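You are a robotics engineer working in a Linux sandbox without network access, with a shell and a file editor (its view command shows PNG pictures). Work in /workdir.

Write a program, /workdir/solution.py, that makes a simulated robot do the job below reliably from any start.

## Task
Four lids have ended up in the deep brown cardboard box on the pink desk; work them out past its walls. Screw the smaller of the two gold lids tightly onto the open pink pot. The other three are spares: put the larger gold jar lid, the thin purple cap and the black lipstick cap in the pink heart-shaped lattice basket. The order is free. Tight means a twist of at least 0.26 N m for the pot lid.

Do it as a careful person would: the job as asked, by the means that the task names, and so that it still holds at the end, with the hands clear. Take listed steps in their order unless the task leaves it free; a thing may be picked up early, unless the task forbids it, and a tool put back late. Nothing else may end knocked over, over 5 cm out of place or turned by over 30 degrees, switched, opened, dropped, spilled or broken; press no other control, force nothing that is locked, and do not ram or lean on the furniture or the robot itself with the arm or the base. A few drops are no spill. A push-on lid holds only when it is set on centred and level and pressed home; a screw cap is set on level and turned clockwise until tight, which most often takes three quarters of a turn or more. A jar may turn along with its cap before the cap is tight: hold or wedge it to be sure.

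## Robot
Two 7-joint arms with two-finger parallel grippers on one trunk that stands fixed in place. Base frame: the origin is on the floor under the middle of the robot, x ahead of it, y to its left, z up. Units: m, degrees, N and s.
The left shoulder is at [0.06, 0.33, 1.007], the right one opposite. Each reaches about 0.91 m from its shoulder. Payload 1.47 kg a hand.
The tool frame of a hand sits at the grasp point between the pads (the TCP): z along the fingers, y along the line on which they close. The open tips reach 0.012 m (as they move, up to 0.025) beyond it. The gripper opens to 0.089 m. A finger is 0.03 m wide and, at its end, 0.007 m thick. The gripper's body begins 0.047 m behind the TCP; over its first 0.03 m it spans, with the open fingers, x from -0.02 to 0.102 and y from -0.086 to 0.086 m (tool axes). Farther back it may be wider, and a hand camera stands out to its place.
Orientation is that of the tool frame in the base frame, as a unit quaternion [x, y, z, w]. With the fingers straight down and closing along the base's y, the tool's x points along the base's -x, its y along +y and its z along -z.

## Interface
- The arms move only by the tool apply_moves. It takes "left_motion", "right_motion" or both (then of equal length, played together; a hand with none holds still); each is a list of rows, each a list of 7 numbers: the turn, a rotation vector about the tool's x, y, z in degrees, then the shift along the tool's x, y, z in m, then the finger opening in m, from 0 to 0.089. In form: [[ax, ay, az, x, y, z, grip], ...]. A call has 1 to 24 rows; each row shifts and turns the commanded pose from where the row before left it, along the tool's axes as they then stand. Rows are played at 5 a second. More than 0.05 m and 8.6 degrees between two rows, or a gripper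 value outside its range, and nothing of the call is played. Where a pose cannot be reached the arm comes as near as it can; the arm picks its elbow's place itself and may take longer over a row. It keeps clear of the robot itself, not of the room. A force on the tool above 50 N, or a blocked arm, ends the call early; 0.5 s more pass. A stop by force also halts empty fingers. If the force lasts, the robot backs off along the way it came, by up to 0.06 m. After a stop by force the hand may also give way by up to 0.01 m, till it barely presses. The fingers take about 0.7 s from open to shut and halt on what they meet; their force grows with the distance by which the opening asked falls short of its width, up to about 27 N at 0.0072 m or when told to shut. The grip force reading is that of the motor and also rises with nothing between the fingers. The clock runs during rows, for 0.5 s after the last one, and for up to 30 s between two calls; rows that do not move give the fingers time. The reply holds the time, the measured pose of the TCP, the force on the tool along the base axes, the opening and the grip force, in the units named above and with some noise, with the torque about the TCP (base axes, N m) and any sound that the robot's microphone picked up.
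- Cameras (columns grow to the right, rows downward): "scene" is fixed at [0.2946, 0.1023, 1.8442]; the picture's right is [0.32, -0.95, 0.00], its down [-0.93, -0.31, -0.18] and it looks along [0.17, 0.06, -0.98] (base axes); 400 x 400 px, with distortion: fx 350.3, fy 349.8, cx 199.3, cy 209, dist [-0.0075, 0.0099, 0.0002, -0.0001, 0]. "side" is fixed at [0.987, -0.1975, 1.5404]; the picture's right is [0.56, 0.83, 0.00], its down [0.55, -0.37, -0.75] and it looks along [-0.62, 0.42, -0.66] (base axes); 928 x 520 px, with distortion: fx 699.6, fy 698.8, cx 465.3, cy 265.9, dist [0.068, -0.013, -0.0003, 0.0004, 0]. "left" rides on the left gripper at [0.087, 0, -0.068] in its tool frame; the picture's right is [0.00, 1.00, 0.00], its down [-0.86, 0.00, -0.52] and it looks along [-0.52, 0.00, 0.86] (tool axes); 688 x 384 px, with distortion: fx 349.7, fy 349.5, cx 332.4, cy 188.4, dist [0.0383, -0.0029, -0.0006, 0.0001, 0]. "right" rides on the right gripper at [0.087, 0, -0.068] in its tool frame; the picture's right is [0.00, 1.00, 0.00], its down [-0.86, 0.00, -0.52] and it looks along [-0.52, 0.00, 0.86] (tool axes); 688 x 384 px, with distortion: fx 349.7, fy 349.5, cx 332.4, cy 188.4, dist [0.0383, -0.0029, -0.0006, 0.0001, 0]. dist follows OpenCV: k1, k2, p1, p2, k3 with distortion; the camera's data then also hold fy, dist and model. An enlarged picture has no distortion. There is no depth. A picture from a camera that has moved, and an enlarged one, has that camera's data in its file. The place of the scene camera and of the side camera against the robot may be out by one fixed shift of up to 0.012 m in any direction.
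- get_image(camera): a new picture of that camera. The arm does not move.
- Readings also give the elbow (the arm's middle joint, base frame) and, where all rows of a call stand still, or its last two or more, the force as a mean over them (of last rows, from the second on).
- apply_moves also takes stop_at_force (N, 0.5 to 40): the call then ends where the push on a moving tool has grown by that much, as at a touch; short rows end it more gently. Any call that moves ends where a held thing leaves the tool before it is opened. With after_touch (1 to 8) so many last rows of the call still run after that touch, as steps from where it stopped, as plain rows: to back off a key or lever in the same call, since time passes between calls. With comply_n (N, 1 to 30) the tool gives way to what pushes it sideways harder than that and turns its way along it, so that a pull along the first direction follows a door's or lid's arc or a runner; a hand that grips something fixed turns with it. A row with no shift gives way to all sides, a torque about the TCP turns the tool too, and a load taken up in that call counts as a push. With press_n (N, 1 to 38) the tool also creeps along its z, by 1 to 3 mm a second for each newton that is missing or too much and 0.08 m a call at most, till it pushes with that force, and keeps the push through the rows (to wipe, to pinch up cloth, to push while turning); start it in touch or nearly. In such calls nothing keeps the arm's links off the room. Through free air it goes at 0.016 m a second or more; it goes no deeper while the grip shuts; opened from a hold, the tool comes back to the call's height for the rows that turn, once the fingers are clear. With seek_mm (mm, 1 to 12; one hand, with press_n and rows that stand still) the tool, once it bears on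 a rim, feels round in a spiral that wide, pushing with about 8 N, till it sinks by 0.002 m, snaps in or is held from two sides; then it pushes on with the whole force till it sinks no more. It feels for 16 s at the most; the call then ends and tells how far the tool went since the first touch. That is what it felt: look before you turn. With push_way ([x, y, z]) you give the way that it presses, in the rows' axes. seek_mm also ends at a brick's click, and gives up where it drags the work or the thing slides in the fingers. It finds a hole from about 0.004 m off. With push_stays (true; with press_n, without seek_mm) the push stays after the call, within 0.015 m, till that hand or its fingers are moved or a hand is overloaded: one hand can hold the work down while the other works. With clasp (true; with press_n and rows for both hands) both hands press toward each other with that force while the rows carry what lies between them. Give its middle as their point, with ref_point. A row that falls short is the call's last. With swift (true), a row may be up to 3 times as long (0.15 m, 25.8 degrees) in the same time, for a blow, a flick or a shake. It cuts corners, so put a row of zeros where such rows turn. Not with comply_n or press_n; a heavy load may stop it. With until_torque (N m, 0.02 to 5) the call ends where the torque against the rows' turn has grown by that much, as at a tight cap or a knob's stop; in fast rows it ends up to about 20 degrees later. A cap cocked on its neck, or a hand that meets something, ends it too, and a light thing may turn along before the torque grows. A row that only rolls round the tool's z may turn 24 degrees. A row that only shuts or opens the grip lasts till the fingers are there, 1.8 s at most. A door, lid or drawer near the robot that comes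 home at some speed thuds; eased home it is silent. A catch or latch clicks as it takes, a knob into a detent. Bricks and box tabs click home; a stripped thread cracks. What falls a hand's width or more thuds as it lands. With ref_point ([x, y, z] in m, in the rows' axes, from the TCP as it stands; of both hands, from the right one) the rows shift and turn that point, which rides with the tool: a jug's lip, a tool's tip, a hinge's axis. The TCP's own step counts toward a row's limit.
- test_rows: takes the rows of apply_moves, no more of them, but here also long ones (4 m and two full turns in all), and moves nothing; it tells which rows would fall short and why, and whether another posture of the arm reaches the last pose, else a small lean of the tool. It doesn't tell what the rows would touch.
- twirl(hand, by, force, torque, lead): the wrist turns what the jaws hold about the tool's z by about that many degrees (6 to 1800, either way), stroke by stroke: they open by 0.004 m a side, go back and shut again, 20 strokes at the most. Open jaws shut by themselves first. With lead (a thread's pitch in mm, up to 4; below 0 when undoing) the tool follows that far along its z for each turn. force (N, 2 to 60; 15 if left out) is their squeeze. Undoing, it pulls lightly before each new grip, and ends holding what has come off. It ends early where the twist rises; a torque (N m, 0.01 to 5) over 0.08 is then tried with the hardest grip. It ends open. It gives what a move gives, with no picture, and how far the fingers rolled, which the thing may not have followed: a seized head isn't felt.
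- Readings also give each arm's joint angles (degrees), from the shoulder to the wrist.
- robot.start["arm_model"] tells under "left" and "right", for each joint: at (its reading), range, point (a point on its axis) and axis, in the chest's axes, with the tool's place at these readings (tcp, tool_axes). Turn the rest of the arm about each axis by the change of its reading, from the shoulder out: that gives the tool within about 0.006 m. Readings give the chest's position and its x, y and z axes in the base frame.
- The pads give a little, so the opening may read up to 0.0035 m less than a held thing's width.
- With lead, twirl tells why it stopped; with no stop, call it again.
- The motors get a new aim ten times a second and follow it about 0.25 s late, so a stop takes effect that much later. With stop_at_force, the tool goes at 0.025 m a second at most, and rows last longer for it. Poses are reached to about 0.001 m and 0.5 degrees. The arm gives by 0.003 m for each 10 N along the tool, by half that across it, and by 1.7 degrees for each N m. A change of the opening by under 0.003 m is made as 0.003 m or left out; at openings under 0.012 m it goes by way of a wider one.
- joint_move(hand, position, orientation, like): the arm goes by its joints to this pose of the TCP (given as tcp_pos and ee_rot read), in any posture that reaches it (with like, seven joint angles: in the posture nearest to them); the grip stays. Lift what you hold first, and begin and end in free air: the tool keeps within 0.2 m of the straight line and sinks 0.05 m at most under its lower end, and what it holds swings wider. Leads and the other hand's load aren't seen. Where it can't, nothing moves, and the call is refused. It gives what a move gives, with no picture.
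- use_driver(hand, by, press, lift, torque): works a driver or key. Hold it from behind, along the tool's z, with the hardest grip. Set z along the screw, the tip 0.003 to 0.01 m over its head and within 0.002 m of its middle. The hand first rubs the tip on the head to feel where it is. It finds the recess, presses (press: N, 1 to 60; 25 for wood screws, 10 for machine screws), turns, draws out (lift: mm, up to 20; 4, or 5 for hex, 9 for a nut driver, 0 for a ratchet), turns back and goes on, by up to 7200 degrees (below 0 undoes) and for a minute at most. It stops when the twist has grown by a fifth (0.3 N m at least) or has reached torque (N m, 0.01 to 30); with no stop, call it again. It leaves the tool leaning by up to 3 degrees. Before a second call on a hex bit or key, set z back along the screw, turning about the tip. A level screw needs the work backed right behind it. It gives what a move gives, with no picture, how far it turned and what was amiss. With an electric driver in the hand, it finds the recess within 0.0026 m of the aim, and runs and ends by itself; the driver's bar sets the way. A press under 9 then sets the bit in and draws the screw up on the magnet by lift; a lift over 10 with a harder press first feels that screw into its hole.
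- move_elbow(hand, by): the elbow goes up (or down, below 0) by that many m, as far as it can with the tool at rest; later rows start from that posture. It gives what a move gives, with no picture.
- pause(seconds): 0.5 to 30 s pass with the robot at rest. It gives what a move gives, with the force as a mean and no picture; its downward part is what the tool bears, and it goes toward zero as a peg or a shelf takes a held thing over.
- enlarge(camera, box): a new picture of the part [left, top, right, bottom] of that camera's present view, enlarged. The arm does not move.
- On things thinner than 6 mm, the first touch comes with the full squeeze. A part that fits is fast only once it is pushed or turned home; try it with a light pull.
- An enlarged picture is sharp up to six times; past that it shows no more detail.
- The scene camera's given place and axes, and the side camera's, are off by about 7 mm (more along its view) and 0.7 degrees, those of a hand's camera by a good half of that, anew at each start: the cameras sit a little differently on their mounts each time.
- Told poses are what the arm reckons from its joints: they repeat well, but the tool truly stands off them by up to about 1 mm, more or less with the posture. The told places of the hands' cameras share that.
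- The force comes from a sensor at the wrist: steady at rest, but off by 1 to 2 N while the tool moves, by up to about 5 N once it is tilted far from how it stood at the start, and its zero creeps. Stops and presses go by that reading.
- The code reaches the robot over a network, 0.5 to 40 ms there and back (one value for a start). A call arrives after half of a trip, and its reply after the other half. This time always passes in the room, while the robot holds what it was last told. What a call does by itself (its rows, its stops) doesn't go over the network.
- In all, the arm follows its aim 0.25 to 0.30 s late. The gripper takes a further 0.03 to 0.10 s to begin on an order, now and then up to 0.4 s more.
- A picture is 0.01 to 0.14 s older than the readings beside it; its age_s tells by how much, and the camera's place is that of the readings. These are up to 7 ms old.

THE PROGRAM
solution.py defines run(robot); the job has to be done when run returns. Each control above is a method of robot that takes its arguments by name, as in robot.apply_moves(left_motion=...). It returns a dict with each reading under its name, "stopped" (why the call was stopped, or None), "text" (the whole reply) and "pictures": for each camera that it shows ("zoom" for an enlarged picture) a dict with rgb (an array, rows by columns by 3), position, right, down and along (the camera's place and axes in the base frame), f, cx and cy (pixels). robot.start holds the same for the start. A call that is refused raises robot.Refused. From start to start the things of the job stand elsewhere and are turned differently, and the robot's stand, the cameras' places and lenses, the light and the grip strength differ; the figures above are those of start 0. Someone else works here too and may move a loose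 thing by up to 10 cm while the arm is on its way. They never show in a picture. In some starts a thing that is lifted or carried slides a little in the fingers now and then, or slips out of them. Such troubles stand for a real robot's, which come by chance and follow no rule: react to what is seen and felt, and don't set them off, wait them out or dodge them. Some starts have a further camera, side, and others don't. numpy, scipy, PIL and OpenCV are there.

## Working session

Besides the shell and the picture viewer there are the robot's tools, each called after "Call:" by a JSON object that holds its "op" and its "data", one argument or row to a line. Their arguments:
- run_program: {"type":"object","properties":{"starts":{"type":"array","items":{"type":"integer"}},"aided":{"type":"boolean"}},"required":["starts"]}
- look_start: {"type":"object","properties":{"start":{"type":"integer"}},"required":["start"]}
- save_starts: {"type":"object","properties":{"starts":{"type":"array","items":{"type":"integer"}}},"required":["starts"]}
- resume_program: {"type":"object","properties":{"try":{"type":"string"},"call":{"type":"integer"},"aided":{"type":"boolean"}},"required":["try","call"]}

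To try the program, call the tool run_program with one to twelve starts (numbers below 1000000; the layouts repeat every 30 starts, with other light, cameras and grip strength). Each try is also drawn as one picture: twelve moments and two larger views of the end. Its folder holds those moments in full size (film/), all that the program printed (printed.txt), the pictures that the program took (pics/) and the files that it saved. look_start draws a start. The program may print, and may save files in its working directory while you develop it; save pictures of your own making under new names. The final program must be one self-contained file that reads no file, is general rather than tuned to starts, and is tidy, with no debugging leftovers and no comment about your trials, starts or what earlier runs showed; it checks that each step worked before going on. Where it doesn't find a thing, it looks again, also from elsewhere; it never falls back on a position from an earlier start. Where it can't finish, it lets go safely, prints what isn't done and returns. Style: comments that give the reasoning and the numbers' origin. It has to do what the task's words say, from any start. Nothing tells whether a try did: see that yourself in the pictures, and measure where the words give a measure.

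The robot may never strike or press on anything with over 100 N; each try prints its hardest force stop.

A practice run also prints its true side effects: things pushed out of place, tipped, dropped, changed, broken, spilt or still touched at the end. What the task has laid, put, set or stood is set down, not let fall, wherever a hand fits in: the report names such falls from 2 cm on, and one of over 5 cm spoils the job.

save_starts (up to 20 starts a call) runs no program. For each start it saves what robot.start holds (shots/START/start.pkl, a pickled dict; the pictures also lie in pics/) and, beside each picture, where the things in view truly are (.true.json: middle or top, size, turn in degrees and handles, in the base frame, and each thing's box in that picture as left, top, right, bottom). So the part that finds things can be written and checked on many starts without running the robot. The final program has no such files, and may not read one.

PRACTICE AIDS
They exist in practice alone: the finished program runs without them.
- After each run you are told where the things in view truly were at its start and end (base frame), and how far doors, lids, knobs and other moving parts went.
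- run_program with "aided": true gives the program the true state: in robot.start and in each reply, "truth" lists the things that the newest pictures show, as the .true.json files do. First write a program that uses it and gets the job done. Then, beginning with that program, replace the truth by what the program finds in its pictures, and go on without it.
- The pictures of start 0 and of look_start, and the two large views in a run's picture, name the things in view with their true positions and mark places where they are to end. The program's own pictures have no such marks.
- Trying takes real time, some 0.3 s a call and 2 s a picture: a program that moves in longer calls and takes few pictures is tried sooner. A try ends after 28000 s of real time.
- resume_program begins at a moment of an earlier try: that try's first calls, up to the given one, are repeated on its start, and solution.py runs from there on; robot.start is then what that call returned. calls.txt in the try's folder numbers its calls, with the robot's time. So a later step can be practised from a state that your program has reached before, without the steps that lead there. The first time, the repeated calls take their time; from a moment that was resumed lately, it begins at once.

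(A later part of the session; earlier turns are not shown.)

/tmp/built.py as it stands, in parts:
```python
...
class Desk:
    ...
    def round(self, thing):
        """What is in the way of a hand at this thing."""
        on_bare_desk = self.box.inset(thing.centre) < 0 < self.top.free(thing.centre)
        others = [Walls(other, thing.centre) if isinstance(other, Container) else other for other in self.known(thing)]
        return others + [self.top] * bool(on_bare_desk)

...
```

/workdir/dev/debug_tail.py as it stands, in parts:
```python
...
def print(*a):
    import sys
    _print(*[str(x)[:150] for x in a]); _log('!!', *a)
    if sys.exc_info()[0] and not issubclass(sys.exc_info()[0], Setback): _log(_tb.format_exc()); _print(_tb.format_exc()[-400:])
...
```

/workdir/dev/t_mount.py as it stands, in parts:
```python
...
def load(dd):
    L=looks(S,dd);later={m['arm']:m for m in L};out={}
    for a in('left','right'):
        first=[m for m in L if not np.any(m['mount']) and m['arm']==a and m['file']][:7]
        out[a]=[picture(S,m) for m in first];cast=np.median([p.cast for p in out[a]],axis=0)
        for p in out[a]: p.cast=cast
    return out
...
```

```bash
cd /workdir/dev/src; cat 40_arm.py 25_find.py
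```

```text
# ---------------------------------------------------------------------------- one arm

MAX_ROWS = 24
TOUCH = 3.0  # N: just over the 1 to 2 N by which the force reading is off while the tool moves
# The hand camera in the tool frame: its place, and its right, down and viewing axes as columns.
CAMERA_PLACE = np.array([0.087, 0.0, -0.068])
CAMERA_AXES = np.array([[0.0, -0.856, -0.517], [1.0, 0.0, 0.0], [0.0, -0.517, 0.856]])


class Setback(Exception):
    """A step did not work out. The hands are made safe, and it is tried again from a new look."""


class Impasse(Setback):
    """Trying again would not help."""


@dataclass
class Hold:
    """A thing in the fingers, with its centre and its axes in the tool frame."""

    thing: Cylinder
    offset: np.ndarray
    axes: np.ndarray
    width: float
    origin: tuple = None  # the tool pose at which it was taken

    def shape(self):
        return self.offset + self.thing.surface() @ self.axes.T


def blend(start, goal, spin, step, step_degrees):
    """Poses along a straight line. The tool's z swings over directly, which keeps the wrist within reach,
    while the hand spins round it by `spin`, which may be the long way."""
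    (pos_a, rot_a), (pos_b, rot_b) = start, goal
    swing = swing_between(rot_a, rot_b)
    angle = np.hypot(spin, np.degrees(np.linalg.norm(swing)))
    count = int(max(np.linalg.norm(pos_b - pos_a) / step, angle / step_degrees)) + 1
    return [(pos_a + s * (pos_b - pos_a), Rotation.from_rotvec(s * swing).as_matrix() @ rot_a @ turn(Z, s * spin))
            for s in np.arange(1, count + 1) / count]


class Arm:
    def __init__(self, robot, readings, name):
        self.robot, self.readings, self.name = robot, readings, name
        model = robot.start["arm_model"][name]
        joints, along = np.array(model["point"]), np.array(model["tool_axes"][2])
        self.shoulder = joints[0] + robot.start["chest position"]
        self.span = np.linalg.norm(joints[3] - joints[0]) + np.linalg.norm(joints[5] - joints[3])
        self.wrist_back = (model["tcp"] - joints[5]) @ along
        self.wrist_aside = np.linalg.norm(np.cross(model["tcp"] - joints[5], along))
        self.roll_sign = np.sign(model["axis"][6] @ along)
        self.grip = FULL_OPENING
        self.hold = None
        self.mount, self.cast = np.zeros(6), None  # its camera's errors of place and of colour
        self.failed = []  # tool poses that proved blocked or out of reach

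    def read(self, what):
        return np.array(self.readings[f"{self.name}_{what}"])

    @property
    def pos(self):
        return self.read("tcp_pos")

    @property
    def rot(self):
        return Rotation.from_quat(self.read("ee_rot")).as_matrix()

    def stretch(self, pos, rot):
        """By how much a tool pose takes the arm nearer than 2 cm to its full length."""
        along = rot[..., 2]
        wrist = pos - self.wrist_back * along - self.shoulder
        needed = np.hypot(np.linalg.norm(np.cross(wrist, along), axis=-1) - self.wrist_aside, (wrist * along).sum(-1))
        return np.maximum(needed - self.span + 0.02, 0)

    def reaches(self, point):
        """Whether the upright hand can take something there."""
        return self.stretch(point + 0.02 * Z, FINGERS_DOWN) < 0.015

    def above(self, pos, rot, height):
        """The place at this height over a tool pose, drawn in toward the shoulder if it is out of reach."""
        high = at_height(pos, max(height, pos[2]))
        return high - 1.2 * self.stretch(high, rot) * heading(bearing(high - self.shoulder))

    def strain(self, pos, rot):
        """What speaks against a tool pose: a stretched arm, a last joint near its end, a like pose that has failed."""
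        stretch, roll = self.stretch(pos, rot), self.roll(pos, rot)
        strain = (25 * stretch**2 + 10 * np.maximum(stretch - 0.012, 0)
                  + 0.00002 * np.maximum(np.abs(roll) - 110, 0) + 0.0002 * np.maximum(roll - 180, 0))
        for old_pos, old_rot in self.failed:
            strain = strain + 0.01 * (apart(pos, old_pos) < 0.02) * np.maximum(1 - angle_between(rot, old_rot) / 30, 0)
        return strain

    def rows(self, poses):
        rows = []
        for (pos_a, rot_a), (pos_b, rot_b) in zip([(self.pos, self.rot)] + poses, poses):
            spin = Rotation.from_matrix(rot_a.T @ rot_b).as_rotvec(degrees=True)
            rows.append([*spin.tolist(), *(rot_a.T @ (pos_b - pos_a)).tolist(), float(self.grip)])
        return rows

    def still(self, count):
        return [[0.0] * 6 + [float(self.grip)]] * count

    def play(self, rows, **options):
        """Tells whether a stop that was asked for ended the rows; any other stop is a setback."""
        for first in range(0, len(rows), MAX_ROWS):
            self.readings.update(self.robot.apply_moves(**{self.name + "_motion": rows[first:first + MAX_ROWS]}, **options))
            self.check_hold()
            if "asked" in (self.readings["stopped"] or ""):
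                return True
            if self.readings["stopped"]:
                raise Setback(self.readings["stopped"])
        return False

    def grips(self, width):
        """The pads give by up to 3.5 mm."""
        return -0.005 < self.read("gripper_width") - width < 0.003

    def check_hold(self):
        if self.hold:
            thing = self.hold.thing
            thing.centre = self.pos + self.rot @ self.hold.offset
            if not self.grips(self.hold.width):
                self.hold = thing.upturned = None
                raise Setback(f"the {thing.name} slipped out of the fingers")

        self.grip, self.hold = opening, None
        self.play(self.still(3))

    def glide(self, pos, rot=None, step=0.03, **options):
        """A short straight move."""
        rot = self.rot if rot is None else rot
        poses = blend((self.pos, self.rot), (pos, rot), spin_between(self.rot, rot), step, 8.0)
        return self.play(self.rows(poses) + self.still(2), **options)

    def roll(self, pos, rot):
        """About what the last joint reads at a pose: 0 with the camera on the hand's far side."""
        return 25 + wrap(self.roll_sign * (bearing(pos - self.shoulder) - bearing(rot[..., 1]) - 90) - 25)

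    def legs(self, stops):
        """(start, goal, spin) for each stop. Past 150 degrees either way the arm spares its last joint by
        swinging the elbow: inward at the upper end, outward and into the room at the lower one. So each
        turn goes the way round that keeps the joint between -155 and 205 degrees."""
        start, joint = (self.pos, self.rot), self.read("joint angles")[6]
        legs, roll = [], joint + wrap(self.roll(*start) - joint)
        for goal in stops:
            spin, new_roll = spin_between(start[1], goal[1]), self.roll(*goal)
            sweep = wrap(bearing(goal[0] - self.shoulder) - bearing(start[0] - self.shoulder))
            if abs(spin) > 1:
                spin += 360 * round((self.roll_sign * (new_roll - roll) - sweep - spin) / 360)
            legs.append((start, goal, spin))
            start, roll = goal, roll + self.roll_sign * (sweep + spin)
        return legs

    def raise_elbow(self):
        self.readings.update(self.robot.move_elbow(hand=self.name, by=0.15))

    def travel(self, pos, rot, height, then=()):
        """Go up to `height`, over and down to a pose, if the arm can also go on from there to the poses `then`.
        Tells whether it could."""
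        elbow = self.read("elbow") - self.shoulder
        outward = elbow @ heading(bearing(self.pos - self.shoulder) + 90) * np.sign(self.shoulder[1])
        if outward > 0.1 or elbow[2] < 0.05:  # turns of the hand let the elbow drift
            self.raise_elbow()
        stops = [(self.above(self.pos, self.rot, height), self.rot)] if self.pos[2] < height - 0.003 else []
        stops += [(self.above(pos, rot, height), rot)] * bool(pos[2] < height - 0.003) + [(pos, rot)]
        legs = self.legs(stops + list(then))
        trial = self.rows([pose for leg in legs for pose in blend(*leg, 1.0, 60.0)])
        if self.robot.test_rows(**{self.name + "_motion": trial}).get(self.name + " hand would fall short"):
            return False
        self.play(self.rows([pose for leg in legs[:len(stops)] for pose in blend(*leg, 0.04, 8.0)]) + self.still(1))
        return np.linalg.norm(self.pos - pos) < 0.006

    def park(self):
        """High in front of its own shoulder, where it is out of the other arm's way and off the desk."""
        place = self.shoulder + [0.28, 0.0, 0.19]
        if np.linalg.norm(self.pos - place) > 0.01:
            self.travel(place, hand_rotation(180), self.shoulder[2])

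    def look(self):
        """A picture without the parts that the fingers and what they hold cover."""
        picture = Picture(self.robot.get_image(camera=self.name)["pictures"][self.name], self.cast).correct(self.mount)
        finger = finger_shape(round(float(self.read("gripper_width")), 3))
        for shape in [finger, finger * [1, -1, 1]] + ([self.hold.shape()] if self.hold else []):
            picture.hide(self.pos + shape @ self.rot.T)
        return picture

    def view(self, target, distance, height, side=0.0, slant=0.0):
        """A picture with the target in its middle, or None if that is out of reach. The camera rides on the
        hand's far side, which leans the wrist toward the robot; for a far target it leans further.
        A load hides the picture's lower half, so then the target is put in the middle of the upper one."""
        out = bearing(target - self.shoulder)
        for back in (0, 10, 20, 30, 40):
            axes = turn(heading(out - 90), back) @ turn(Z, out + side) @ turn(Y, slant) @ np.c_[-Y, -X, -Z]
            rot = Rotation.from_matrix(axes @ turn(X, -14 * bool(self.hold)) @ CAMERA_AXES.T).as_matrix()
            pos = target - distance * axes[:, 2] - rot @ CAMERA_PLACE
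            pos[2] = max(pos[2], height - 0.02)
            if self.strain(pos, rot) < 0.015 and self.travel(pos, rot, height):
                return self.look()
        return None
# ---------------------------------------------------------------------------- finding things
# A pose is a row of five numbers: x, y, z of the middle, then the yaw and the tilt of the axis in degrees.


def pose_axes(poses):
    return Rotation.from_euler("ZY", poses[..., 3:5], degrees=True).as_matrix()


def put(thing, pose):
    thing.centre, thing.axes = pose[:3].copy(), pose_axes(pose)


def last_pose(thing):
    lying = abs(thing.axes[2, 2]) < 0.5
    return np.r_[thing.centre, bearing(thing.axes[:, 2 if lying else 0]), 90 * lying]


def outline_score(pictures, solid, poses, width, sharp=False, end_only=False):
    """For each pose, how much more the solid's colour shows just inside its outline than just outside:
    the mean round the outline and over the pictures, from -1 to 1. `width` is how far it looks, in m."""
    axes = pose_axes(poses)
    corners = solid.corners
    following = np.roll(corners, -1, axis=0)
    outward = unit(np.cross(following - corners, Z))
    shares = (np.arange(48 // len(corners)) + 0.5)[:, None, None, None] / (48 // len(corners))
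    total = 0.0
    for picture in pictures:
        eye = np.einsum("nj,njk->nk", picture.place - poses[:, :3], axes)
        # A side that faces the camera adds its far edge to the outline, any other side its near edge.
        facing = eye @ outward.T > (corners * outward).sum(1)
        way = np.where(eye[:, 2:] > 0, 1.0, -1.0)
        levels = np.repeat(np.where(facing & (not end_only), -way, way) * solid.length / 2, 2, axis=1)
        ring = np.stack([corners, following], 1).reshape(-1, 3) + levels[..., None] * Z
        start = picture.pixels(poses[:, None, :3] + np.einsum("njk,nmk->nmj", axes, ring))
        run = np.roll(start, -1, axis=1) - start
        length = np.linalg.norm(run, axis=-1)
        out = run[..., ::-1] * [-1, 1] * (way / np.maximum(length, 1e-9))[..., None]
        spots = start + shares * run
        wide = out * max(1.5, picture.size_of(max(width, 0.0025), poses[:, :3].mean(0)))
        contrast = np.tanh((picture.sample(solid.colour, spots + wide) - picture.sample(solid.colour, spots - wide)) / 0.35)
        if sharp:
            contrast = contrast + np.sqrt(np.abs(picture.sample("green", spots + out) - picture.sample("green", spots - out)) / 40 + 0.05)
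        shown = np.maximum((np.isfinite(contrast).mean(0) * length).sum(1), 0.7 * length.sum(1) + 1e-9)
        total += (np.nan_to_num(contrast).mean(0) * length).sum(1) / shown
    return total / len(pictures)


def climb(score, pose, steps, finest=0.0002):
    """Improve a pose by trying its neighbours, in ever smaller steps. Gives the pose and its score."""
    steps = np.array(steps, float)
    around = np.array(list(itertools.product(*[(0, -1, 1) if step else (0,) for step in steps])))
    while True:
        for _ in range(8):
            scores = score(pose + around * steps, steps[:3].max())
            pose = pose + around[scores.argmax()] * steps
            if scores.argmax() == 0:
                break
        if steps[:3].max() <= finest:
            return pose, scores.max()
        steps /= 2


def search(score, poses, steps, finest=0.0002, tries=3):
    """Score all the poses, and refine the best few that lie well apart."""
    if not len(poses):
        return []
    scores = np.concatenate([score(poses[k:k + 1000], max(steps[:3])) for k in range(0, len(poses), 1000)])
    found = []
    while len(found) < tries and np.isfinite(scores.max()):
        pose = poses[scores.argmax()]
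        found.append(climb(score, pose, steps, finest))
        scores[np.linalg.norm(poses[:, :3] - pose[:3], axis=1) < 3 * max(steps[:3])] = -np.inf
    return found


def coloured(pictures, kind, points, limit):
    """Which of the points show this colour in at least half of the pictures that show them at all."""
    unlike = np.array([picture.sample(kind, picture.pixels(points)) for picture in pictures])
    return (unlike < limit).sum(0) >= np.maximum(np.isfinite(unlike).sum(0) / 2, 1)


def turned(points, yaws, tilt=0.0):
    return np.vstack([np.c_[points, np.tile([yaw, tilt], (len(points), 1))] for yaw in yaws])


def thing_score(pictures, thing, poses, width, sharp=False):
    """A glossy side mirrors the floor, so the top's outline counts too; the pot is told by its balm alone."""
    lying = poses[0, 4] > 60
    ends = [True] if thing.colour == "white" else [False] if thing.colour == "purple" or lying else [False, True]
    score = np.mean([outline_score(pictures, thing, poses, width, sharp, end_only) for end_only in ends], axis=0)
    if thing.colour != "black" or sharp:
        return score
    # A shadow can be as dark as the black cap, but it keeps the hue of what it falls on.
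    shares = np.linspace(-0.3, 0.3, 5) if lying else np.array([0.5])
    spine = poses[:, None, :3] + shares[:, None] * thing.length * pose_axes(poses)[:, None, :, 2]
    hues = np.array([picture.sample("hueless", picture.pixels(spine)) for picture in pictures])
    return score * np.nan_to_num(np.clip((0.5 - hues) / 0.2, 0, 1)).mean((0, 2))


def best_of(found):
    return max(found, key=lambda hit: hit[1], default=(None, 0.0))


def spot_cylinder(pictures, thing, places):
    """The best pose of a thing that stands or lies on one of these places, and its score."""
    score = functools.partial(thing_score, pictures, thing)
    kind, limit = {"gold": ("gold", 0.6), "black": ("hueless", 0.5)}.get(thing.colour, (thing.colour, 0.25))
    standing = places[coloured(pictures, kind, places + thing.length * Z, limit)]
    found = search(score, turned(standing + thing.length / 2 * Z, [0]), [0.003, 0.003, 0, 0, 0])
    if thing.length > 3 * thing.radius:
        lying = places[coloured(pictures, kind, places + thing.radius * Z, limit)]
        found += search(score, turned(lying + thing.radius * Z, range(0, 180, 15), 90), [0.003, 0.003, 0, 6, 0])
    pose, best = best_of(found)
    return (sharpen(pictures, thing, pose) if found else None), best


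def spot_again(pictures, thing):
    """The best pose of a thing right by its last one, and its score."""
    last = last_pose(thing)
    pose, score = climb(functools.partial(thing_score, pictures, thing), last, [0.002, 0.002, 0, 4 * thing.lying, 0])
    return sharpen(pictures, thing, pose), score * (apart(pose, last) < 0.006)


def sharpen(pictures, thing, pose):
    """Colour is blurred in these cameras, so the last millimetres go by the edges of brightness too."""
    near = turned(level_grid(pose[:3], 0.003, 0.001), [pose[3]], pose[4])
    return search(functools.partial(thing_score, pictures, thing, sharp=True), near, [0.0005, 0.0005, 0, 0, 0], tries=1)[0][0]


def spot_box(pictures, box, middles, steps, finest):
    """The best pose of the box with its centre near one of these points, and its score."""
    return best_of(search(functools.partial(outline_score, pictures, box), turned(middles, range(0, 180, 15)), steps, finest))


def edge_score(pictures, basket, poses, width):
    """For each pose, how much more the brightness changes across the basket's edges than along them.
    Its pink is the desk's, so it is told by its long clean edges among the short ones of the lattice."""
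    points, ways = basket.edges()
    axes = pose_axes(poses)
    total = 0.0
    for picture in pictures:
        spots, ahead = (picture.pixels(poses[:, None, :3] + np.einsum("njk,mk->nmj", axes, p))
                        for p in (points, points + 0.001 * ways))
        along = unit(ahead - spots + 1e-9) * max(1.2, picture.size_of(width, poses[:, :3].mean(0)))
        change = [np.tanh(np.abs(picture.sample("light", spots + way) - picture.sample("light", spots - way)) / 0.3)
                  for way in (along[..., ::-1] * [-1, 1], along)]
        contrast = change[0] - change[1]
        total += np.nansum(contrast, axis=1) / np.maximum(np.isfinite(contrast).sum(1), 0.7 * len(points))
    return total / len(pictures)


def spot_basket(pictures, basket, middle, reach):
    """The best pose near `middle`, and its score: first by pink lattice all over its walls, then by its edges.
    Its last pose is tried as well."""
    textures = []
    for picture in pictures:
        blur = picture.size_of(0.004, middle)
        light = colour_map(picture.rgb, picture.cast, "light")
        busy = np.minimum(np.abs(light - cv2.GaussianBlur(light, (0, 0), blur)) / 0.1, 1)
        pink = colour_map(cv2.GaussianBlur(picture.rgb, (0, 0), blur), picture.cast, "pink") < 0.1
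        textures.append(np.where(picture.hidden, np.nan, cv2.GaussianBlur(busy * pink, (0, 0), 1.5 * blur)))

    def texture(points):
        values = np.array([ndimage.map_coordinates(t, np.moveaxis(p.pixels(points)[..., ::-1], -1, 0), order=0, cval=np.nan)
                           for p, t in zip(pictures, textures)])
        return np.nansum(values, axis=0) / (np.isfinite(values).sum(0) + 0.5)

    def lattice_score(poses, _width):
        return texture(poses[:, None, :3] + np.einsum("njk,mk->nmj", pose_axes(poses), basket.lattice())).mean(1)

    places = level_grid(middle, reach, 0.015)
    places = places[texture(places + 0.05 * Z) > 0.05]
    score, steps = functools.partial(edge_score, pictures, basket), [0.002, 0.002, 0, 2, 0]
    found = [] if basket.axes is None else [climb(score, last_pose(basket), steps)]
    for pose, _ in search(lattice_score, turned(places, range(0, 180, 20)), [0.016, 0.016, 0, 10, 0], 0.004, tries=5):
        found += search(score, turned(level_grid(pose[:3], 0.018, 0.003), pose[3] + np.arange(-15, 16, 5)), steps)
    return best_of(found)
```

```bash
cd /workdir/dev; cat t_decoy.py x.py mk.py debug_tail.py; cat src/20_picture.py
```

```text
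import sys,time;sys.path.insert(0,'/workdir/dev')
from t_plan import *
from multiprocessing import Pool
import functools
def ring(p,t,pose,gap):
    h=S.heading(np.arange(0,360,15));ax=S.pose_axes(pose)[:,2]*[1,1,0]
    pts=pose[:3]+h*(t.radius+gap)+np.sign(h@ax)[:,None]*ax*(t.length/2-t.radius/2)
    u=p.sample('desk',p.pixels(pts));return (u<.08).sum()/max(np.isfinite(u).sum(),1)
def one(dd):
    s=int(dd.split('start')[-1]);L=looks(S,dd);d=desk(s%30);later={m['arm']:m for m in L};out=[]
    first=[m for m in L if not np.any(m['mount'])];rest=[m for m in L if np.any(m['mount']) and m['file']]
    views=[picture(S,dict(m,mount=later[m['arm']]['mount'],cast=later[m['arm']]['cast'])) for m in first]
    d.box.centre,d.box.axes=rest[0]['things']['box'];d.level=rest[0]['level']
    for t in d.things[1:]: t.centre=t.axes=None
    d.top=S.DeskTop(views,d.box);outs=[v.split(d.box.rim())[1] for v in views];seen=[]
    for m in rest:
        if m['hold'] or m['pos'][2]<.98: continue
        if any(np.linalg.norm(m['pos']-a)<.01 and S.angle_between(m['rot'],b)<5 and c==str(true(m,'lipstick cap')) for a,b,c in seen): continue
        seen.append((m['pos'],m['rot'],str(true(m,'lipstick cap'))))
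        p=picture(S,m);d.level=m['level'];d.lid_on_pot=m['lid_on_pot']
        for t in d.things: t.centre,t.axes=m['things'][t.name]
        mid=p.on_level([p.middle],d.level)[0];t=d.caps[1];t.axes=None;c=true(m,t.name);_,r=p.split(d.box.rim())
        pl=d.places(t,mid,.3);pl=pl[(d.box.inset(pl)<0)&d.top.bears(pl)&(S.apart(pl,p.place)<.6*(p.place[2]-d.level))]
        pl=pl[~np.array(d.in_basket(pl))] if d.basket.axes is not None else pl
        for k in range(3):
            if not len(pl): break
            pose,score=S.spot_cylinder([r],t,pl)
            if score<.45: break
            pl=pl[S.apart(pl,pose)>.035]
            spine=pose[:3]+np.outer([-.3,0,.3],S.pose_axes(pose)[:,2]*t.length)
            old=np.array([S.thing_score([v],t,pose[None],.003)[0] for v in outs]);oc=np.array([v.sample('desk',v.pixels(spine)) for v in outs])
            shown=np.isfinite(oc).all(1)
            out.append(dict(run=dd[-11:],n=m['n'],score=score,pose=pose,err=99 if c is None else np.linalg.norm(pose[:3]-c)*1e3,free=float(d.top.free(pose[:3])),old=old[shown],oldc=(oc[shown]<.08).mean() if shown.any() else -1,
                  r8=ring(r,t,pose,.008),r14=ring(r,t,pose,.014),slope=np.degrees(np.arctan2(S.apart(p.place,pose),p.place[2]-pose[2]))))
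    return out
if __name__=='__main__':
    D=[d for a in sys.argv[1:] for d in sorted(glob.glob('/workdir/runs/'+a))]
    with Pool(2) as P: R=sum(P.map(one,D,1),[])
    pickle.dump(R,open('/tmp/decoy.pkl','wb'))
_full = _run
def _run(robot):
    key = min(_MODES, key=lambda k: np.linalg.norm(np.array(k) - robot.start['left_tcp_pos']))
    mode = _MODES[key] if np.linalg.norm(np.array(key) - robot.start['left_tcp_pos']) < .003 else 'full'
    _log('mode', mode)
    global TRIES
    if mode.startswith('drop'):
        TRIES = 6
        rng = np.random.default_rng(int(robot.start['left_tcp_pos'][0] * 1e4) + int(mode[8:] or 0))
        budget = dict(zip(('jar lid', 'lipstick cap', 'purple cap', 'pot lid'), map(int, mode[4:8])))
        play, go = Arm.play, Job.go
        def dropping(arm, rows, **options):
            if _STATE.get('going') and arm.hold and len(rows) > 6 and budget[arm.hold.thing.name] > 0:
                budget[arm.hold.thing.name] -= 1
                k = int((len(rows) - 3) * (rng.uniform(0, .4) if rng.random() < .7 else rng.uniform(.4, .85)))
                _log('> DROP', arm.hold.thing.name, k, len(rows)); w = min(arm.hold.width + .008, .089)
                rows = rows[:k] + [r[:6] + [w] for r in rows[k:k + 2]] + [[0] * 6 + [w]] * 2 + arm.still(5)
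                rows = rows
                for first in range(0, len(rows), 24): arm.readings.update(arm.robot.apply_moves(**{arm.name + '_motion': rows[first:first + 24]}))
                return arm.check_hold()
            return play(arm, rows, **options)
        def going(job, *a, **k):
            _STATE['going'] = True
            try: return go(job, *a, **k)
            finally: _STATE['going'] = False
        Arm.play, Job.go = dropping, going
        Job.run_down = Job.tighten = lambda *a: None
        return _full(robot)
    if mode == 'full': return _full(robot)
    job = Job(robot); desk = job.desk
    job.begin()
    put(desk.basket, np.r_[desk.box.centre[:2] + [.093, .367], desk.level, 0, 0])
    if mode == 'flip':
        def flip():
            arm = desk.other(desk.basket_arm); desk.locate(arm, desk.pot_lid); job.pick(arm, desk.pot_lid, (0, 0, 0))
            job.turn_over(arm); job.put_back(desk.other(arm)); desk.pot_lid.upturned = None
        job.attempt('flip', flip)
    if mode == 'loose':
        run_down = job.run_down
        def skip(arm):
            job.run_down = run_down; job.turned = 1; job.withdraw(arm)
        job.run_down = skip
    if mode == 'off':
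        hover = job.hover
        def trial(arm, thing, planner):
            plan = hover(arm, thing, planner)
            if thing is desk.pot:
                thing.centre = thing.centre + [.004, .003, 0]; arm.hold.offset = arm.hold.offset + [0, 0, -.005]
            return plan
        job.hover = trial
    if mode.startswith('tilt'):
        hover2 = job.hover
        def trial2(arm, thing, planner):
            plan = hover2(arm, thing, planner)
            if thing is desk.pot and not _STATE.get('tilted'):
                _STATE['tilted'] = True; plan.rot = plan.rot @ turn(Y, float(mode[4:]))
            return plan
        job.hover = trial2
    job.attempt('pot', job.close_pot)
# mk.py start=mode ... : builds solution.py with dev/x.py and a table of modes per start
import sys,pickle,subprocess
M={}
for a in sys.argv[1:]:
    s,m=a.split('=');M[tuple(round(v,3) for v in pickle.load(open(f'/workdir/shots/{s}/start.pkl','rb'))['left_tcp_pos'])]=m
open('/tmp/modes.py','w').write(f'\n_MODES = {M!r}\n'+open('/workdir/dev/x.py').read())
subprocess.run(['python3','/workdir/dev/build.py','/tmp/modes.py'])


# ======== development logging only
import time as _time, traceback as _tb, pickle as _pickle
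np.set_printoptions(suppress=True, linewidth=220, precision=4)
_LOG = []; _TRUTH = {}; _STATE = {}
_NAMES = {'pot': 'rose balm pot', 'purple cap': 'marker cap', 'basket': 'lattice basket', 'box': 'open mailing box'}
def _log(*a):
    with open('log.txt', 'a') as f: f.write(' '.join(map(str, a)) + '\n')
def _ang(rot):
    y = rot[:, 1]; yaw = bearing(y) - 90; r = (turn(Z, yaw) @ FINGERS_DOWN).T @ rot
    return np.round([yaw % 360, np.degrees(np.arctan2(r[0, 2], r[0, 0])), np.degrees(np.arcsin(np.clip(y[2], -1, 1)))])
def _true(thing):
    t = _TRUTH.get(_NAMES.get(thing.name, thing.name))
    return None if t is None else (np.array(t.get('centre', t.get('top'))), t.get('tilt'), t.get('yaw'))
class _Proxy:
    def __init__(s, r): s._r = r; s.start = r.start; s.Refused = r.Refused; s.n = 0
    def __getattr__(s, name):
        f = getattr(s._r, name)
        def call(**k):
            s.n += 1
            try: r = f(**k)
            except s.Refused as e: _log(f'  #{s.n} {name} REFUSED {e}'); raise
            if name == 'get_image':
                _TRUTH.clear(); _TRUTH.update({t['name']: t for t in r.get('truth', [])}); _log(f'  #{s.n} image', k['camera'])
            elif name == 'test_rows':
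                for h in ('left', 'right'):
                    if r.get(h + ' hand would fall short'): _log(f'  #{s.n} test {h}', str(r[h + ' hand would fall short'])[:160])
            else:
                h = k.get('hand') or ('left' if 'left_motion' in k else 'right')
                o = {a: (np.round(b, 2) if a == 'push_way' else b) for a, b in k.items() if 'motion' not in a and a != 'hand'}
                snd = [l for l in r['text'].split('\n') if 'sound' in l or 'heard' in l]
                held = ''
                for a in _STATE['job'].desk.arms:
                    t = a.hold and {t['name']: t for t in r.get('truth', [])}.get(_NAMES.get(a.hold.thing.name, a.hold.thing.name))
                    if t and a.name == h:
                        rot = Rotation.from_quat(r[h + '_ee_rot']).as_matrix()
                        held = f"H{np.round(((np.array(t['centre']) - r[h + '_tcp_pos']) @ rot - a.hold.offset) * 1000, 1)}/{t['tilt']}/{np.degrees(np.arccos(min(1, abs((rot @ a.hold.axes)[2, 2])))):.0f}"
                _log(f"  #{s.n} t{r['time']} {name[:5]} {h[0]} n{len(k.get(h + '_motion', []))} {o or ''} p{r[h + '_tcp_pos']} a{_ang(Rotation.from_quat(r[h + '_ee_rot']).as_matrix())} F{r[h + '_wrist_force']} T{r[h + '_wrist_torque']} w{r[h + '_gripper_width']} g{r[h + '_gripper_force']} J7 {r[h + '_joint angles'][6]} e{np.round(r[h + '_elbow'], 2)}", held, ('STOP ' + r['stopped'][:130]) if r['stopped'] else '', snd or '')
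            return r
        return call
def _wrap(owner, name, after):
    f = owner[name] if isinstance(owner, dict) else getattr(owner, name)
    def g(*a, **k):
        if after is None: _log('>', name, *[getattr(x, 'name', '') for x in a]); return f(*a, **k)
        r = f(*a, **k); after(r, *a, **k); return r
    if isinstance(owner, dict): owner[name] = g
    else: setattr(owner, name, g)
def _spot(r, pictures, thing, *a):
    pose, score = r; t = _true(thing)
    _log('   see', thing.name, None if pose is None else np.round(pose, 4), f'score {score:.2f}', '' if t is None or pose is None else f'ERR {np.round((pose[:3] - t[0]) * 1000, 1)} tilt {t[1]} yaw {t[2]}')
for _n in ('spot_cylinder', 'spot_again', 'spot_basket', 'spot_box'): _wrap(globals(), _n, _spot)
def _plan(name):
    def after(r, *a, **k):
        for p in (r if isinstance(r, tuple) else [r]):
            if isinstance(p, Plan): _log('   ', name, p.pos, _ang(p.rot), f'room {p.room:.4f} w{p.width}', [(q.pos, _ang(q.rot)) for q in p.way] if isinstance(p.way, list) else p.way)
            elif p is not None and np.ndim(p) == 1: _log('   ', name, p)
    return after
for _n in [n for n in list(globals()) if n.startswith('plan_')]: _wrap(globals(), _n, _plan(_n))
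_wrap(globals(), 'mounting_errors', lambda r, *a: _log('   mount', *r))
_wrap(Desk, 'felt', lambda r, s, t, c: _log(f'   level {c:+.4f} -> {s.level:.4f}'))
_wrap(Job, 'twist', lambda r, s, *a: _log(f'   TWIST {s.twisted:.3f}'))
_wrap(Desk, 'survey', lambda r, s: _log(f'   level {s.level:.4f}', s.box.centre))
for _n in [n for n, f in vars(Job).items() if callable(f) and n not in ('__init__', 'go', 'withdraw', 'attempt', 'feel_down')]: _wrap(Job, _n, None)
_wrap(Desk, 'locate', None)
_init = Job.__init__
def _job_init(s, robot): _init(s, robot); _STATE['job'] = s; _STATE['robot'] = robot
Job.__init__ = _job_init
def _dump(r, arm, at_held=False):
    d = _STATE['job'].desk; h = arm.hold
    with open('looks.pkl', 'ab') as f:
        _pickle.dump(dict(n=_STATE['robot'].n, arm=arm.name, pos=arm.pos, rot=arm.rot, width=float(arm.read('gripper_width')), mount=arm.mount, cast=arm.cast,
                          at_held=at_held, hold=h and (h.thing.name, h.offset, h.axes, h.width), truth=dict(_TRUTH), level=d.level, lid_on_pot=d.lid_on_pot,
                          things={t.name: (t.centre, t.axes) for t in d.things}), f)
_wrap(Arm, 'look', _dump)
_print = print
def print(*a):
    import sys
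    _print(*[str(x)[:150] for x in a]); _log('!!', *a)
    if sys.exc_info()[0] and not issubclass(sys.exc_info()[0], Setback): _log(_tb.format_exc()); _print(_tb.format_exc()[-400:])
_run = run
def run(robot):
    p = _Proxy(robot); t0 = _time.process_time()
    try: _run(p)
    except Exception: _log(_tb.format_exc()); _print(_tb.format_exc()[-700:])
    _log('cpu', round(_time.process_time() - t0))
# ---------------------------------------------------------------------------- pictures

DESK_PINK = (0.52, 0.10)  # log(red/green) and log(blue/green) of the desk in neutral light


class Picture:
    """A camera picture that maps between pixels and the base frame."""

    def __init__(self, data, cast=None):
        self.rgb = np.ascontiguousarray(data["rgb"], np.uint8)
        self.cast = colour_cast(self.rgb) if cast is None else cast
        self.focal = np.array([data["f"], data.get("fy", data["f"])])
        self.middle = np.array([data["cx"], data["cy"]])
        self.lens = np.array(data.get("dist", np.zeros(5)), float)
        self.told = (np.array(data["position"], float),
                     Rotation.from_matrix(np.array([data["right"], data["down"], data["along"]]).T).as_matrix())
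        self.place, self.axes = self.told
        self.hidden = np.zeros(self.rgb.shape[:2], np.uint8)
        self.maps = {}

    def correct(self, error):
        """Apply a mounting error: a shift (m) and a turn (rad), both in the camera's own axes."""
        place, axes = self.told
        self.place, self.axes = place + axes @ error[:3], axes @ Rotation.from_rotvec(error[3:]).as_matrix()
        return self

    def covered_by(self, points):
        """The pixels that a convex body covers."""
        hull = cv2.convexHull(self.pixels(points).round().astype(np.int32))
        return cv2.fillConvexPoly(np.zeros(self.hidden.shape, np.uint8), hull, 1)

    def hide(self, points):
        """Leave out what a finger or a load covers, and 7 pixels round it."""
        ahead = points[(points - self.place) @ self.axes[:, 2] > 0.03]
        self.hidden |= cv2.dilate(self.covered_by(ahead), disc(15))

    def split(self, rim):
        """Two copies: one that shows only what is seen through an opening, one that shows only the rest."""
        through, rest, opening = copy.copy(self), copy.copy(self), self.covered_by(rim)
        through.hidden, through.maps = self.hidden | (1 - opening), {}
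        rest.hidden, rest.maps = self.hidden | opening, {}
        return through, rest

    def pixels(self, points):
        local = (points - self.place) @ self.axes
        # Far outside the picture the lens formula folds back, so such points are held at its border.
        x, y = np.moveaxis(np.clip(local[..., :2] / np.maximum(local[..., 2:], 1e-3), -1.5, 1.5), -1, 0)
        k1, k2, p1, p2, k3 = self.lens
        r2 = x * x + y * y
        radial = 1 + r2 * (k1 + r2 * (k2 + r2 * k3))
        return np.stack([x * radial + 2 * p1 * x * y + p2 * (r2 + 2 * x * x),
                         y * radial + 2 * p2 * x * y + p1 * (r2 + 2 * y * y)], -1) * self.focal + self.middle

    def own_rays(self, pixels):
        matrix = np.array([[self.focal[0], 0, self.middle[0]], [0, self.focal[1], self.middle[1]], [0, 0, 1]])
        flat = cv2.undistortPoints(np.asarray(pixels, float).reshape(-1, 1, 2), matrix, self.lens)[:, 0]
        return unit(np.c_[flat, np.ones(len(flat))])

    def on_level(self, pixels, z):
        rays = self.own_rays(pixels) @ self.axes.T
        return self.place + rays * ((z - self.place[2]) / rays[:, 2:])

    def size_of(self, length, point):
        return length * self.focal[0] / max((point - self.place) @ self.axes[:, 2], 0.05)

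    def sample(self, kind, pixels):
        """The map of this kind at these pixels; NaN where the picture shows nothing."""
        if kind not in self.maps:
            self.maps[kind] = np.where(self.hidden, np.nan, colour_map(self.rgb, self.cast, kind)).astype(np.float32)
        return ndimage.map_coordinates(self.maps[kind], [pixels[..., 1], pixels[..., 0]], order=1, cval=np.nan)


def disc(size):
    return cv2.getStructuringElement(cv2.MORPH_ELLIPSE, (size, size))


def log_colours(rgb, blur=0.8, offset=6.0):
    """The logarithms of red/green, of blue/green and of green. The two ratios hardly change in a shadow;
    the blur and the offset keep the grain of dark pixels down."""
    red, green, blue = np.moveaxis(np.log(cv2.GaussianBlur(rgb.astype(np.float32), (0, 0), blur) + offset), -1, 0)
    return red - green, blue - green, green


def colour_cast(rgb):
    """What the light and the camera add to the two ratios, judged by the desk's pink."""
    reddish, bluish, _ = log_colours(rgb)
    desk = (reddish > 0.3) & (reddish + bluish > 0.3) & (rgb[..., 0] > 70) & (rgb.max(-1) < 240)
    return np.median([reddish[desk], bluish[desk]], axis=1) - DESK_PINK if desk.mean() > 0.02 else np.zeros(2)


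def colour_map(rgb, cast, kind):
    """How unlike the named colour each pixel is; the numbers are each paint's ratios in neutral light."""
    dark = kind in ("black", "hueless")
    reddish, bluish, green = log_colours(rgb, 1.2, 1.5) if dark else log_colours(rgb)
    reddish, bluish = reddish - cast[0], bluish - cast[1]
    if dark:
        hue = np.hypot(np.maximum(np.abs(reddish - 0.2) - 0.15, 0), bluish - 0.03)
        shade = cv2.morphologyEx(green, cv2.MORPH_OPEN, disc(9))  # without the narrow highlight along a glossy cap
        if kind == "black":
            return np.minimum(hue, 0.6) + np.maximum(shade - np.log(10), 0) / 2
        return cv2.dilate(hue + np.maximum(shade - np.log(70), 0) / 2, disc(5))  # without the seams between two colours
    if kind == "gold":  # card is nearly as yellow, but darker; a highlight washes the yellow out, but no card is that bright
        yellow = np.clip(-bluish, 0, 1)
        shine = 0.45 * np.maximum(green - np.log(20), 0) * yellow + 1.2 * np.clip(green - np.log(170), 0, 2 * yellow)
        glare = np.clip((cv2.GaussianBlur(rgb, (0, 0), 0.8).min(-1) - 235.0) / 15, 0, 1)
        return bluish + 1.0 - shine - 0.5 * glare
    if kind == "brown":
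        return np.hypot(reddish - 0.22, np.maximum(bluish + 0.4, 0))
    if kind == "purple":  # both ratios grow on its shaded side
        return np.hypot(np.maximum(np.abs(reddish - 0.45 * bluish) - 0.1, 0), np.minimum(bluish - 0.5, 0))
    if kind == "white":
        return np.hypot(np.hypot(reddish - 0.03, bluish + 0.08), 0.5 * np.minimum(green - np.log(130), 0))
    if kind == "desk":  # glare fades its pink toward white; no shadow on it is as dark as its image in black gloss
        least = 0.35 * np.clip((np.log(200) - green) / 0.5, 0, 1)
        off_hue = np.hypot(np.minimum(reddish - least, 0), np.maximum(np.abs(bluish - reddish / 5) - 0.08, 0))
        return off_hue + np.maximum(np.log(30) - green, 0)
    if kind == "pink":
        return np.hypot(np.minimum(reddish - 0.3, 0), np.minimum(bluish + 0.08, 0))
    return np.exp(green) if kind == "green" else green


def shared_features(pictures, middle):
    """Match features between each two pictures. All are first redrawn as the level through `middle`
    would look from straight above, so that one feature has the same look and nearly the same place in all.
    Gives for each match the numbers of the two pictures, and the two rays in their cameras' own axes."""
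    step = 0.001
    plan = level_grid(middle, 0.42, step).reshape(841, 841, 3)
    sift = cv2.SIFT_create(contrastThreshold=0.015)
    features = []
    for number, picture in enumerate(pictures):
        view = picture.sample("green", picture.pixels(plan))
        clear = cv2.erode(np.isfinite(view).astype(np.uint8), np.ones((13, 13)))
        view = np.nan_to_num(view).clip(0, 255).astype(np.uint8)
        upright = [cv2.KeyPoint(*pt, size, 0, 0, octave)
                   for pt, size, octave in {(k.pt, k.size, k.octave) for k in sift.detect(view, clear)}]
        keys, looks = sift.compute(view, upright)
        if len(keys) > 10:
            # OpenCV's SIFT reports its points a quarter of a pixel too far right and down.
            places = plan[0, 0] + np.array([[k.pt[0] - 0.25, k.pt[1] - 0.25, 0] for k in keys]) * step
            features.append((number, places, picture.own_rays(picture.pixels(places)), looks))
    numbers, rays = [], []
    for (a, places_a, rays_a, looks_a), (b, places_b, rays_b, looks_b) in itertools.combinations(features, 2):
        unlike = cdist(looks_a, looks_b) + 1000 * (cdist(places_a, places_b) > 0.08)
        best, second = np.sort(unlike, axis=1)[:, :2].T
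        good = (best < 0.8 * second) & (best < 280)
        numbers += [(a, b)] * good.sum()
        rays.append(np.stack([rays_a[good], rays_b[unlike.argmin(1)[good]]], 1))
    return np.array(numbers), np.concatenate(rays)


def mounting_errors(views, middle):
    """How each hand camera truly sits on its mount, from the rule that the rays to one feature must meet.
    `views` holds each camera's pictures. They are solved together, since one may see little but plain desk."""
    pictures = [picture.correct(np.zeros(6)) for own in views for picture in own]
    cameras = np.repeat(range(len(views)), [len(own) for own in views])
    numbers, rays = shared_features(pictures, middle)
    told_places, told_axes = (np.array(part) for part in zip(*(picture.told for picture in pictures)))
    # The unknowns count in units of their told spread: first each mount's, then each arm pose's.
    spread = np.repeat([[0.003, 0.005]] * len(views) + [[0.0004, 0.0007]] * len(pictures), 3, axis=1)

    def misses(unknowns):
        errors = unknowns.reshape(-1, 6) * spread
        errors = errors[cameras] + errors[len(views):]
        places = (told_places + rotate(told_axes, errors[:, :3]))[numbers]
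        axes = (told_axes @ Rotation.from_rotvec(errors[:, 3:]).as_matrix())[numbers]
        base = unit(places[:, 1] - places[:, 0])
        across = np.cross(base[:, None], rotate(axes, rays))
        skew = (np.cross(across[:, 0], across[:, 1]) * base).sum(1)
        return pictures[0].focal[0] * skew / np.linalg.norm(across, axis=(1, 2))

    unknowns = np.zeros(spread.size)
    for scale in (8.0, 4.0, 2.0, 1.0, 0.7, 0.5, 0.5):  # pixels; false matches lose their weight step by step
        weight = 1 / (1 + (misses(unknowns) / scale) ** 2) / min(scale, 1.0)
        unknowns = least_squares(lambda u: np.r_[weight * misses(u), u], unknowns, method="lm").x
    return (unknowns.reshape(-1, 6) * spread)[:len(views)]
```

```bash
cd /workdir/dev; cat > /tmp/q.py <<'E'
import pickle,numpy as np
R=pickle.load(open('/tmp/decoy.pkl','rb'))
T=[r for r in R if r['err']<8];F=[r for r in R if r['err']>=30]
print(len(T),len(F),len(R))
def show(L):
    for r in L: print(r['run'],r['n'],f"s{r['score']:.2f} err{r['err']:.0f} free{r['free']*1e3:.0f} n{len(r['old'])} oldc{r['oldc']:.2f} oldmax{(max(r['old']) if len(r['old']) else -1):.2f} r8 {r['r8']:.2f} r14 {r['r14']:.2f} sl{r['slope']:.0f}",np.round(r['pose'],3).tolist())
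print('true n views',sorted(len(r['old']) for r in T)); print('true scores',np.round(sorted(r['score'] for r in T),2))
for name,f in dict(bare=lambda r:r['oldc']>.97 and len(r['old'])>=3, bare2=lambda r:r['oldc']>.97 and len(r['old'])>=2, ring=lambda r:r['r8']>.66, both=lambda r:r['r8']>.66 and r['oldc']>.97).items():
    L=sorted([r for r in F if f(r)],key=lambda r:-r['score']);print(name,sum(f(r) for r in T),len(L));show(L[:6])
E
python3 /tmp/q.py
```

```text
18 711 734
true n views [2, 3, 3, 4, 4, 4, 4, 4, 4, 4, 5, 5, 5, 6, 6, 7, 7, 8]
true scores [0.58 0.64 0.65 0.68 0.7  0.72 0.73 0.74 0.76 0.77 0.84 0.88 0.89 0.89
 0.91 0.95 0.95 0.95]
bare 17 19
022_start13 421 s0.58 err179 free57 n3 oldc1.00 oldmax0.12 r8 1.00 r14 1.00 sl16 [0.698, 0.25, 0.787, 3.375, 90.0]
/022_start7 338 s0.58 err204 free31 n8 oldc1.00 oldmax0.05 r8 0.93 r14 0.93 sl13 [0.434, 0.15, 0.796, 0.0, 0.0]
/024_start3 190 s0.57 err193 free70 n4 oldc1.00 oldmax0.41 r8 0.84 r14 0.88 sl29 [0.61, -0.126, 0.785, -1.5, 90.0]
/023_start6 146 s0.56 err69 free67 n3 oldc1.00 oldmax0.04 r8 0.79 r14 0.62 sl21 [0.617, 0.276, 0.785, 120.0, 90.0]
/023_start4 146 s0.53 err77 free61 n4 oldc1.00 oldmax0.01 r8 0.71 r14 0.79 sl20 [0.561, 0.389, 0.786, 108.75, 90.0]
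022_start10 93 s0.53 err226 free19 n3 oldc1.00 oldmax0.26 r8 0.58 r14 0.58 sl9 [0.557, 0.006, 0.786, 4.125, 90.0]
bare2 17 44
/025_start7 56 s0.84 err341 free30 n2 oldc1.00 oldmax0.00 r8 0.50 r14 0.50 sl21 [0.795, 0.24, 0.786, 98.25, 90.0]
/023_start0 84 s0.83 err339 free29 n2 oldc1.00 oldmax0.00 r8 0.50 r14 0.58 sl20 [0.796, 0.236, 0.786, 97.875, 90.0]
/025_start7 243 s0.79 err212 free31 n2 oldc1.00 oldmax0.00 r8 0.58 r14 0.58 sl1 [0.794, 0.244, 0.787, 101.625, 90.0]
/025_start7 246 s0.79 err212 free31 n2 oldc1.00 oldmax0.00 r8 0.62 r14 0.62 sl6 [0.794, 0.244, 0.787, 97.125, 90.0]
/022_start7 174 s0.78 err227 free31 n2 oldc1.00 oldmax0.00 r8 0.58 r14 0.67 sl27 [0.795, 0.237, 0.786, 97.5, 90.0]
/025_start7 240 s0.77 err214 free31 n2 oldc1.00 oldmax0.00 r8 0.58 r14 0.62 sl27 [0.795, 0.237, 0.787, 98.25, 90.0]
ring 17 228
/025_start7 628 s0.77 err233 free11 n1 oldc0.00 oldmax-0.00 r8 0.67 r14 0.67 sl1 [0.815, 0.242, 0.787, 97.5, 90.0]
/023_start4 71 s0.75 err211 free4 n8 oldc0.62 oldmax0.67 r8 1.00 r14 1.00 sl33 [0.481, 0.231, 0.786, 181.5, 90.0]
/023_start8 61 s0.73 err212 free14 n8 oldc0.62 oldmax0.60 r8 1.00 r14 1.00 sl30 [0.568, 0.131, 0.786, 168.0, 90.0]
022_start13 504 s0.72 err287 free2 n1 oldc0.67 oldmax0.00 r8 0.67 r14 0.58 sl15 [0.795, 0.193, 0.787, 97.5, 90.0]
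/022_start3 288 s0.71 err182 free5 n8 oldc0.54 oldmax0.66 r8 0.90 r14 1.00 sl29 [0.481, 0.229, 0.785, 4.5, 90.0]
022_start13 59 s0.71 err212 free-5 n8 oldc0.42 oldmax0.56 r8 1.00 r14 1.00 sl30 [0.511, 0.18, 0.785, 2.25, 90.0]
both 17 27
022_start13 386 s0.70 err390 free24 n1 oldc1.00 oldmax0.17 r8 0.71 r14 0.75 sl17 [0.887, 0.143, 0.787, 6.75, 90.0]
/021_start0 170 s0.64 err399 free31 n2 oldc1.00 oldmax0.00 r8 0.67 r14 0.71 sl29 [0.794, 0.237, 0.786, 98.25, 90.0]
022_start13 386 s0.64 err367 free17 n1 oldc1.00 oldmax0.47 r8 0.67 r14 0.67 sl13 [0.852, 0.138, 0.787, 3.375, 90.0]
/025_start7 59 s0.64 err453 free27 n1 oldc1.00 oldmax-0.00 r8 0.69 r14 0.69 sl26 [0.815, 0.376, 0.786, 51.375, 90.0]
/025_start7 225 s0.60 err210 free34 n2 oldc1.00 oldmax0.00 r8 0.93 r14 0.92 sl30 [0.791, 0.243, 0.787, 97.5, 90.0]
/025_start7 628 s0.59 err227 free39 n1 oldc1.00 oldmax0.07 r8 1.00 r14 1.00 sl24 [0.796, 0.372, 0.787, 77.625, 90.0]
```

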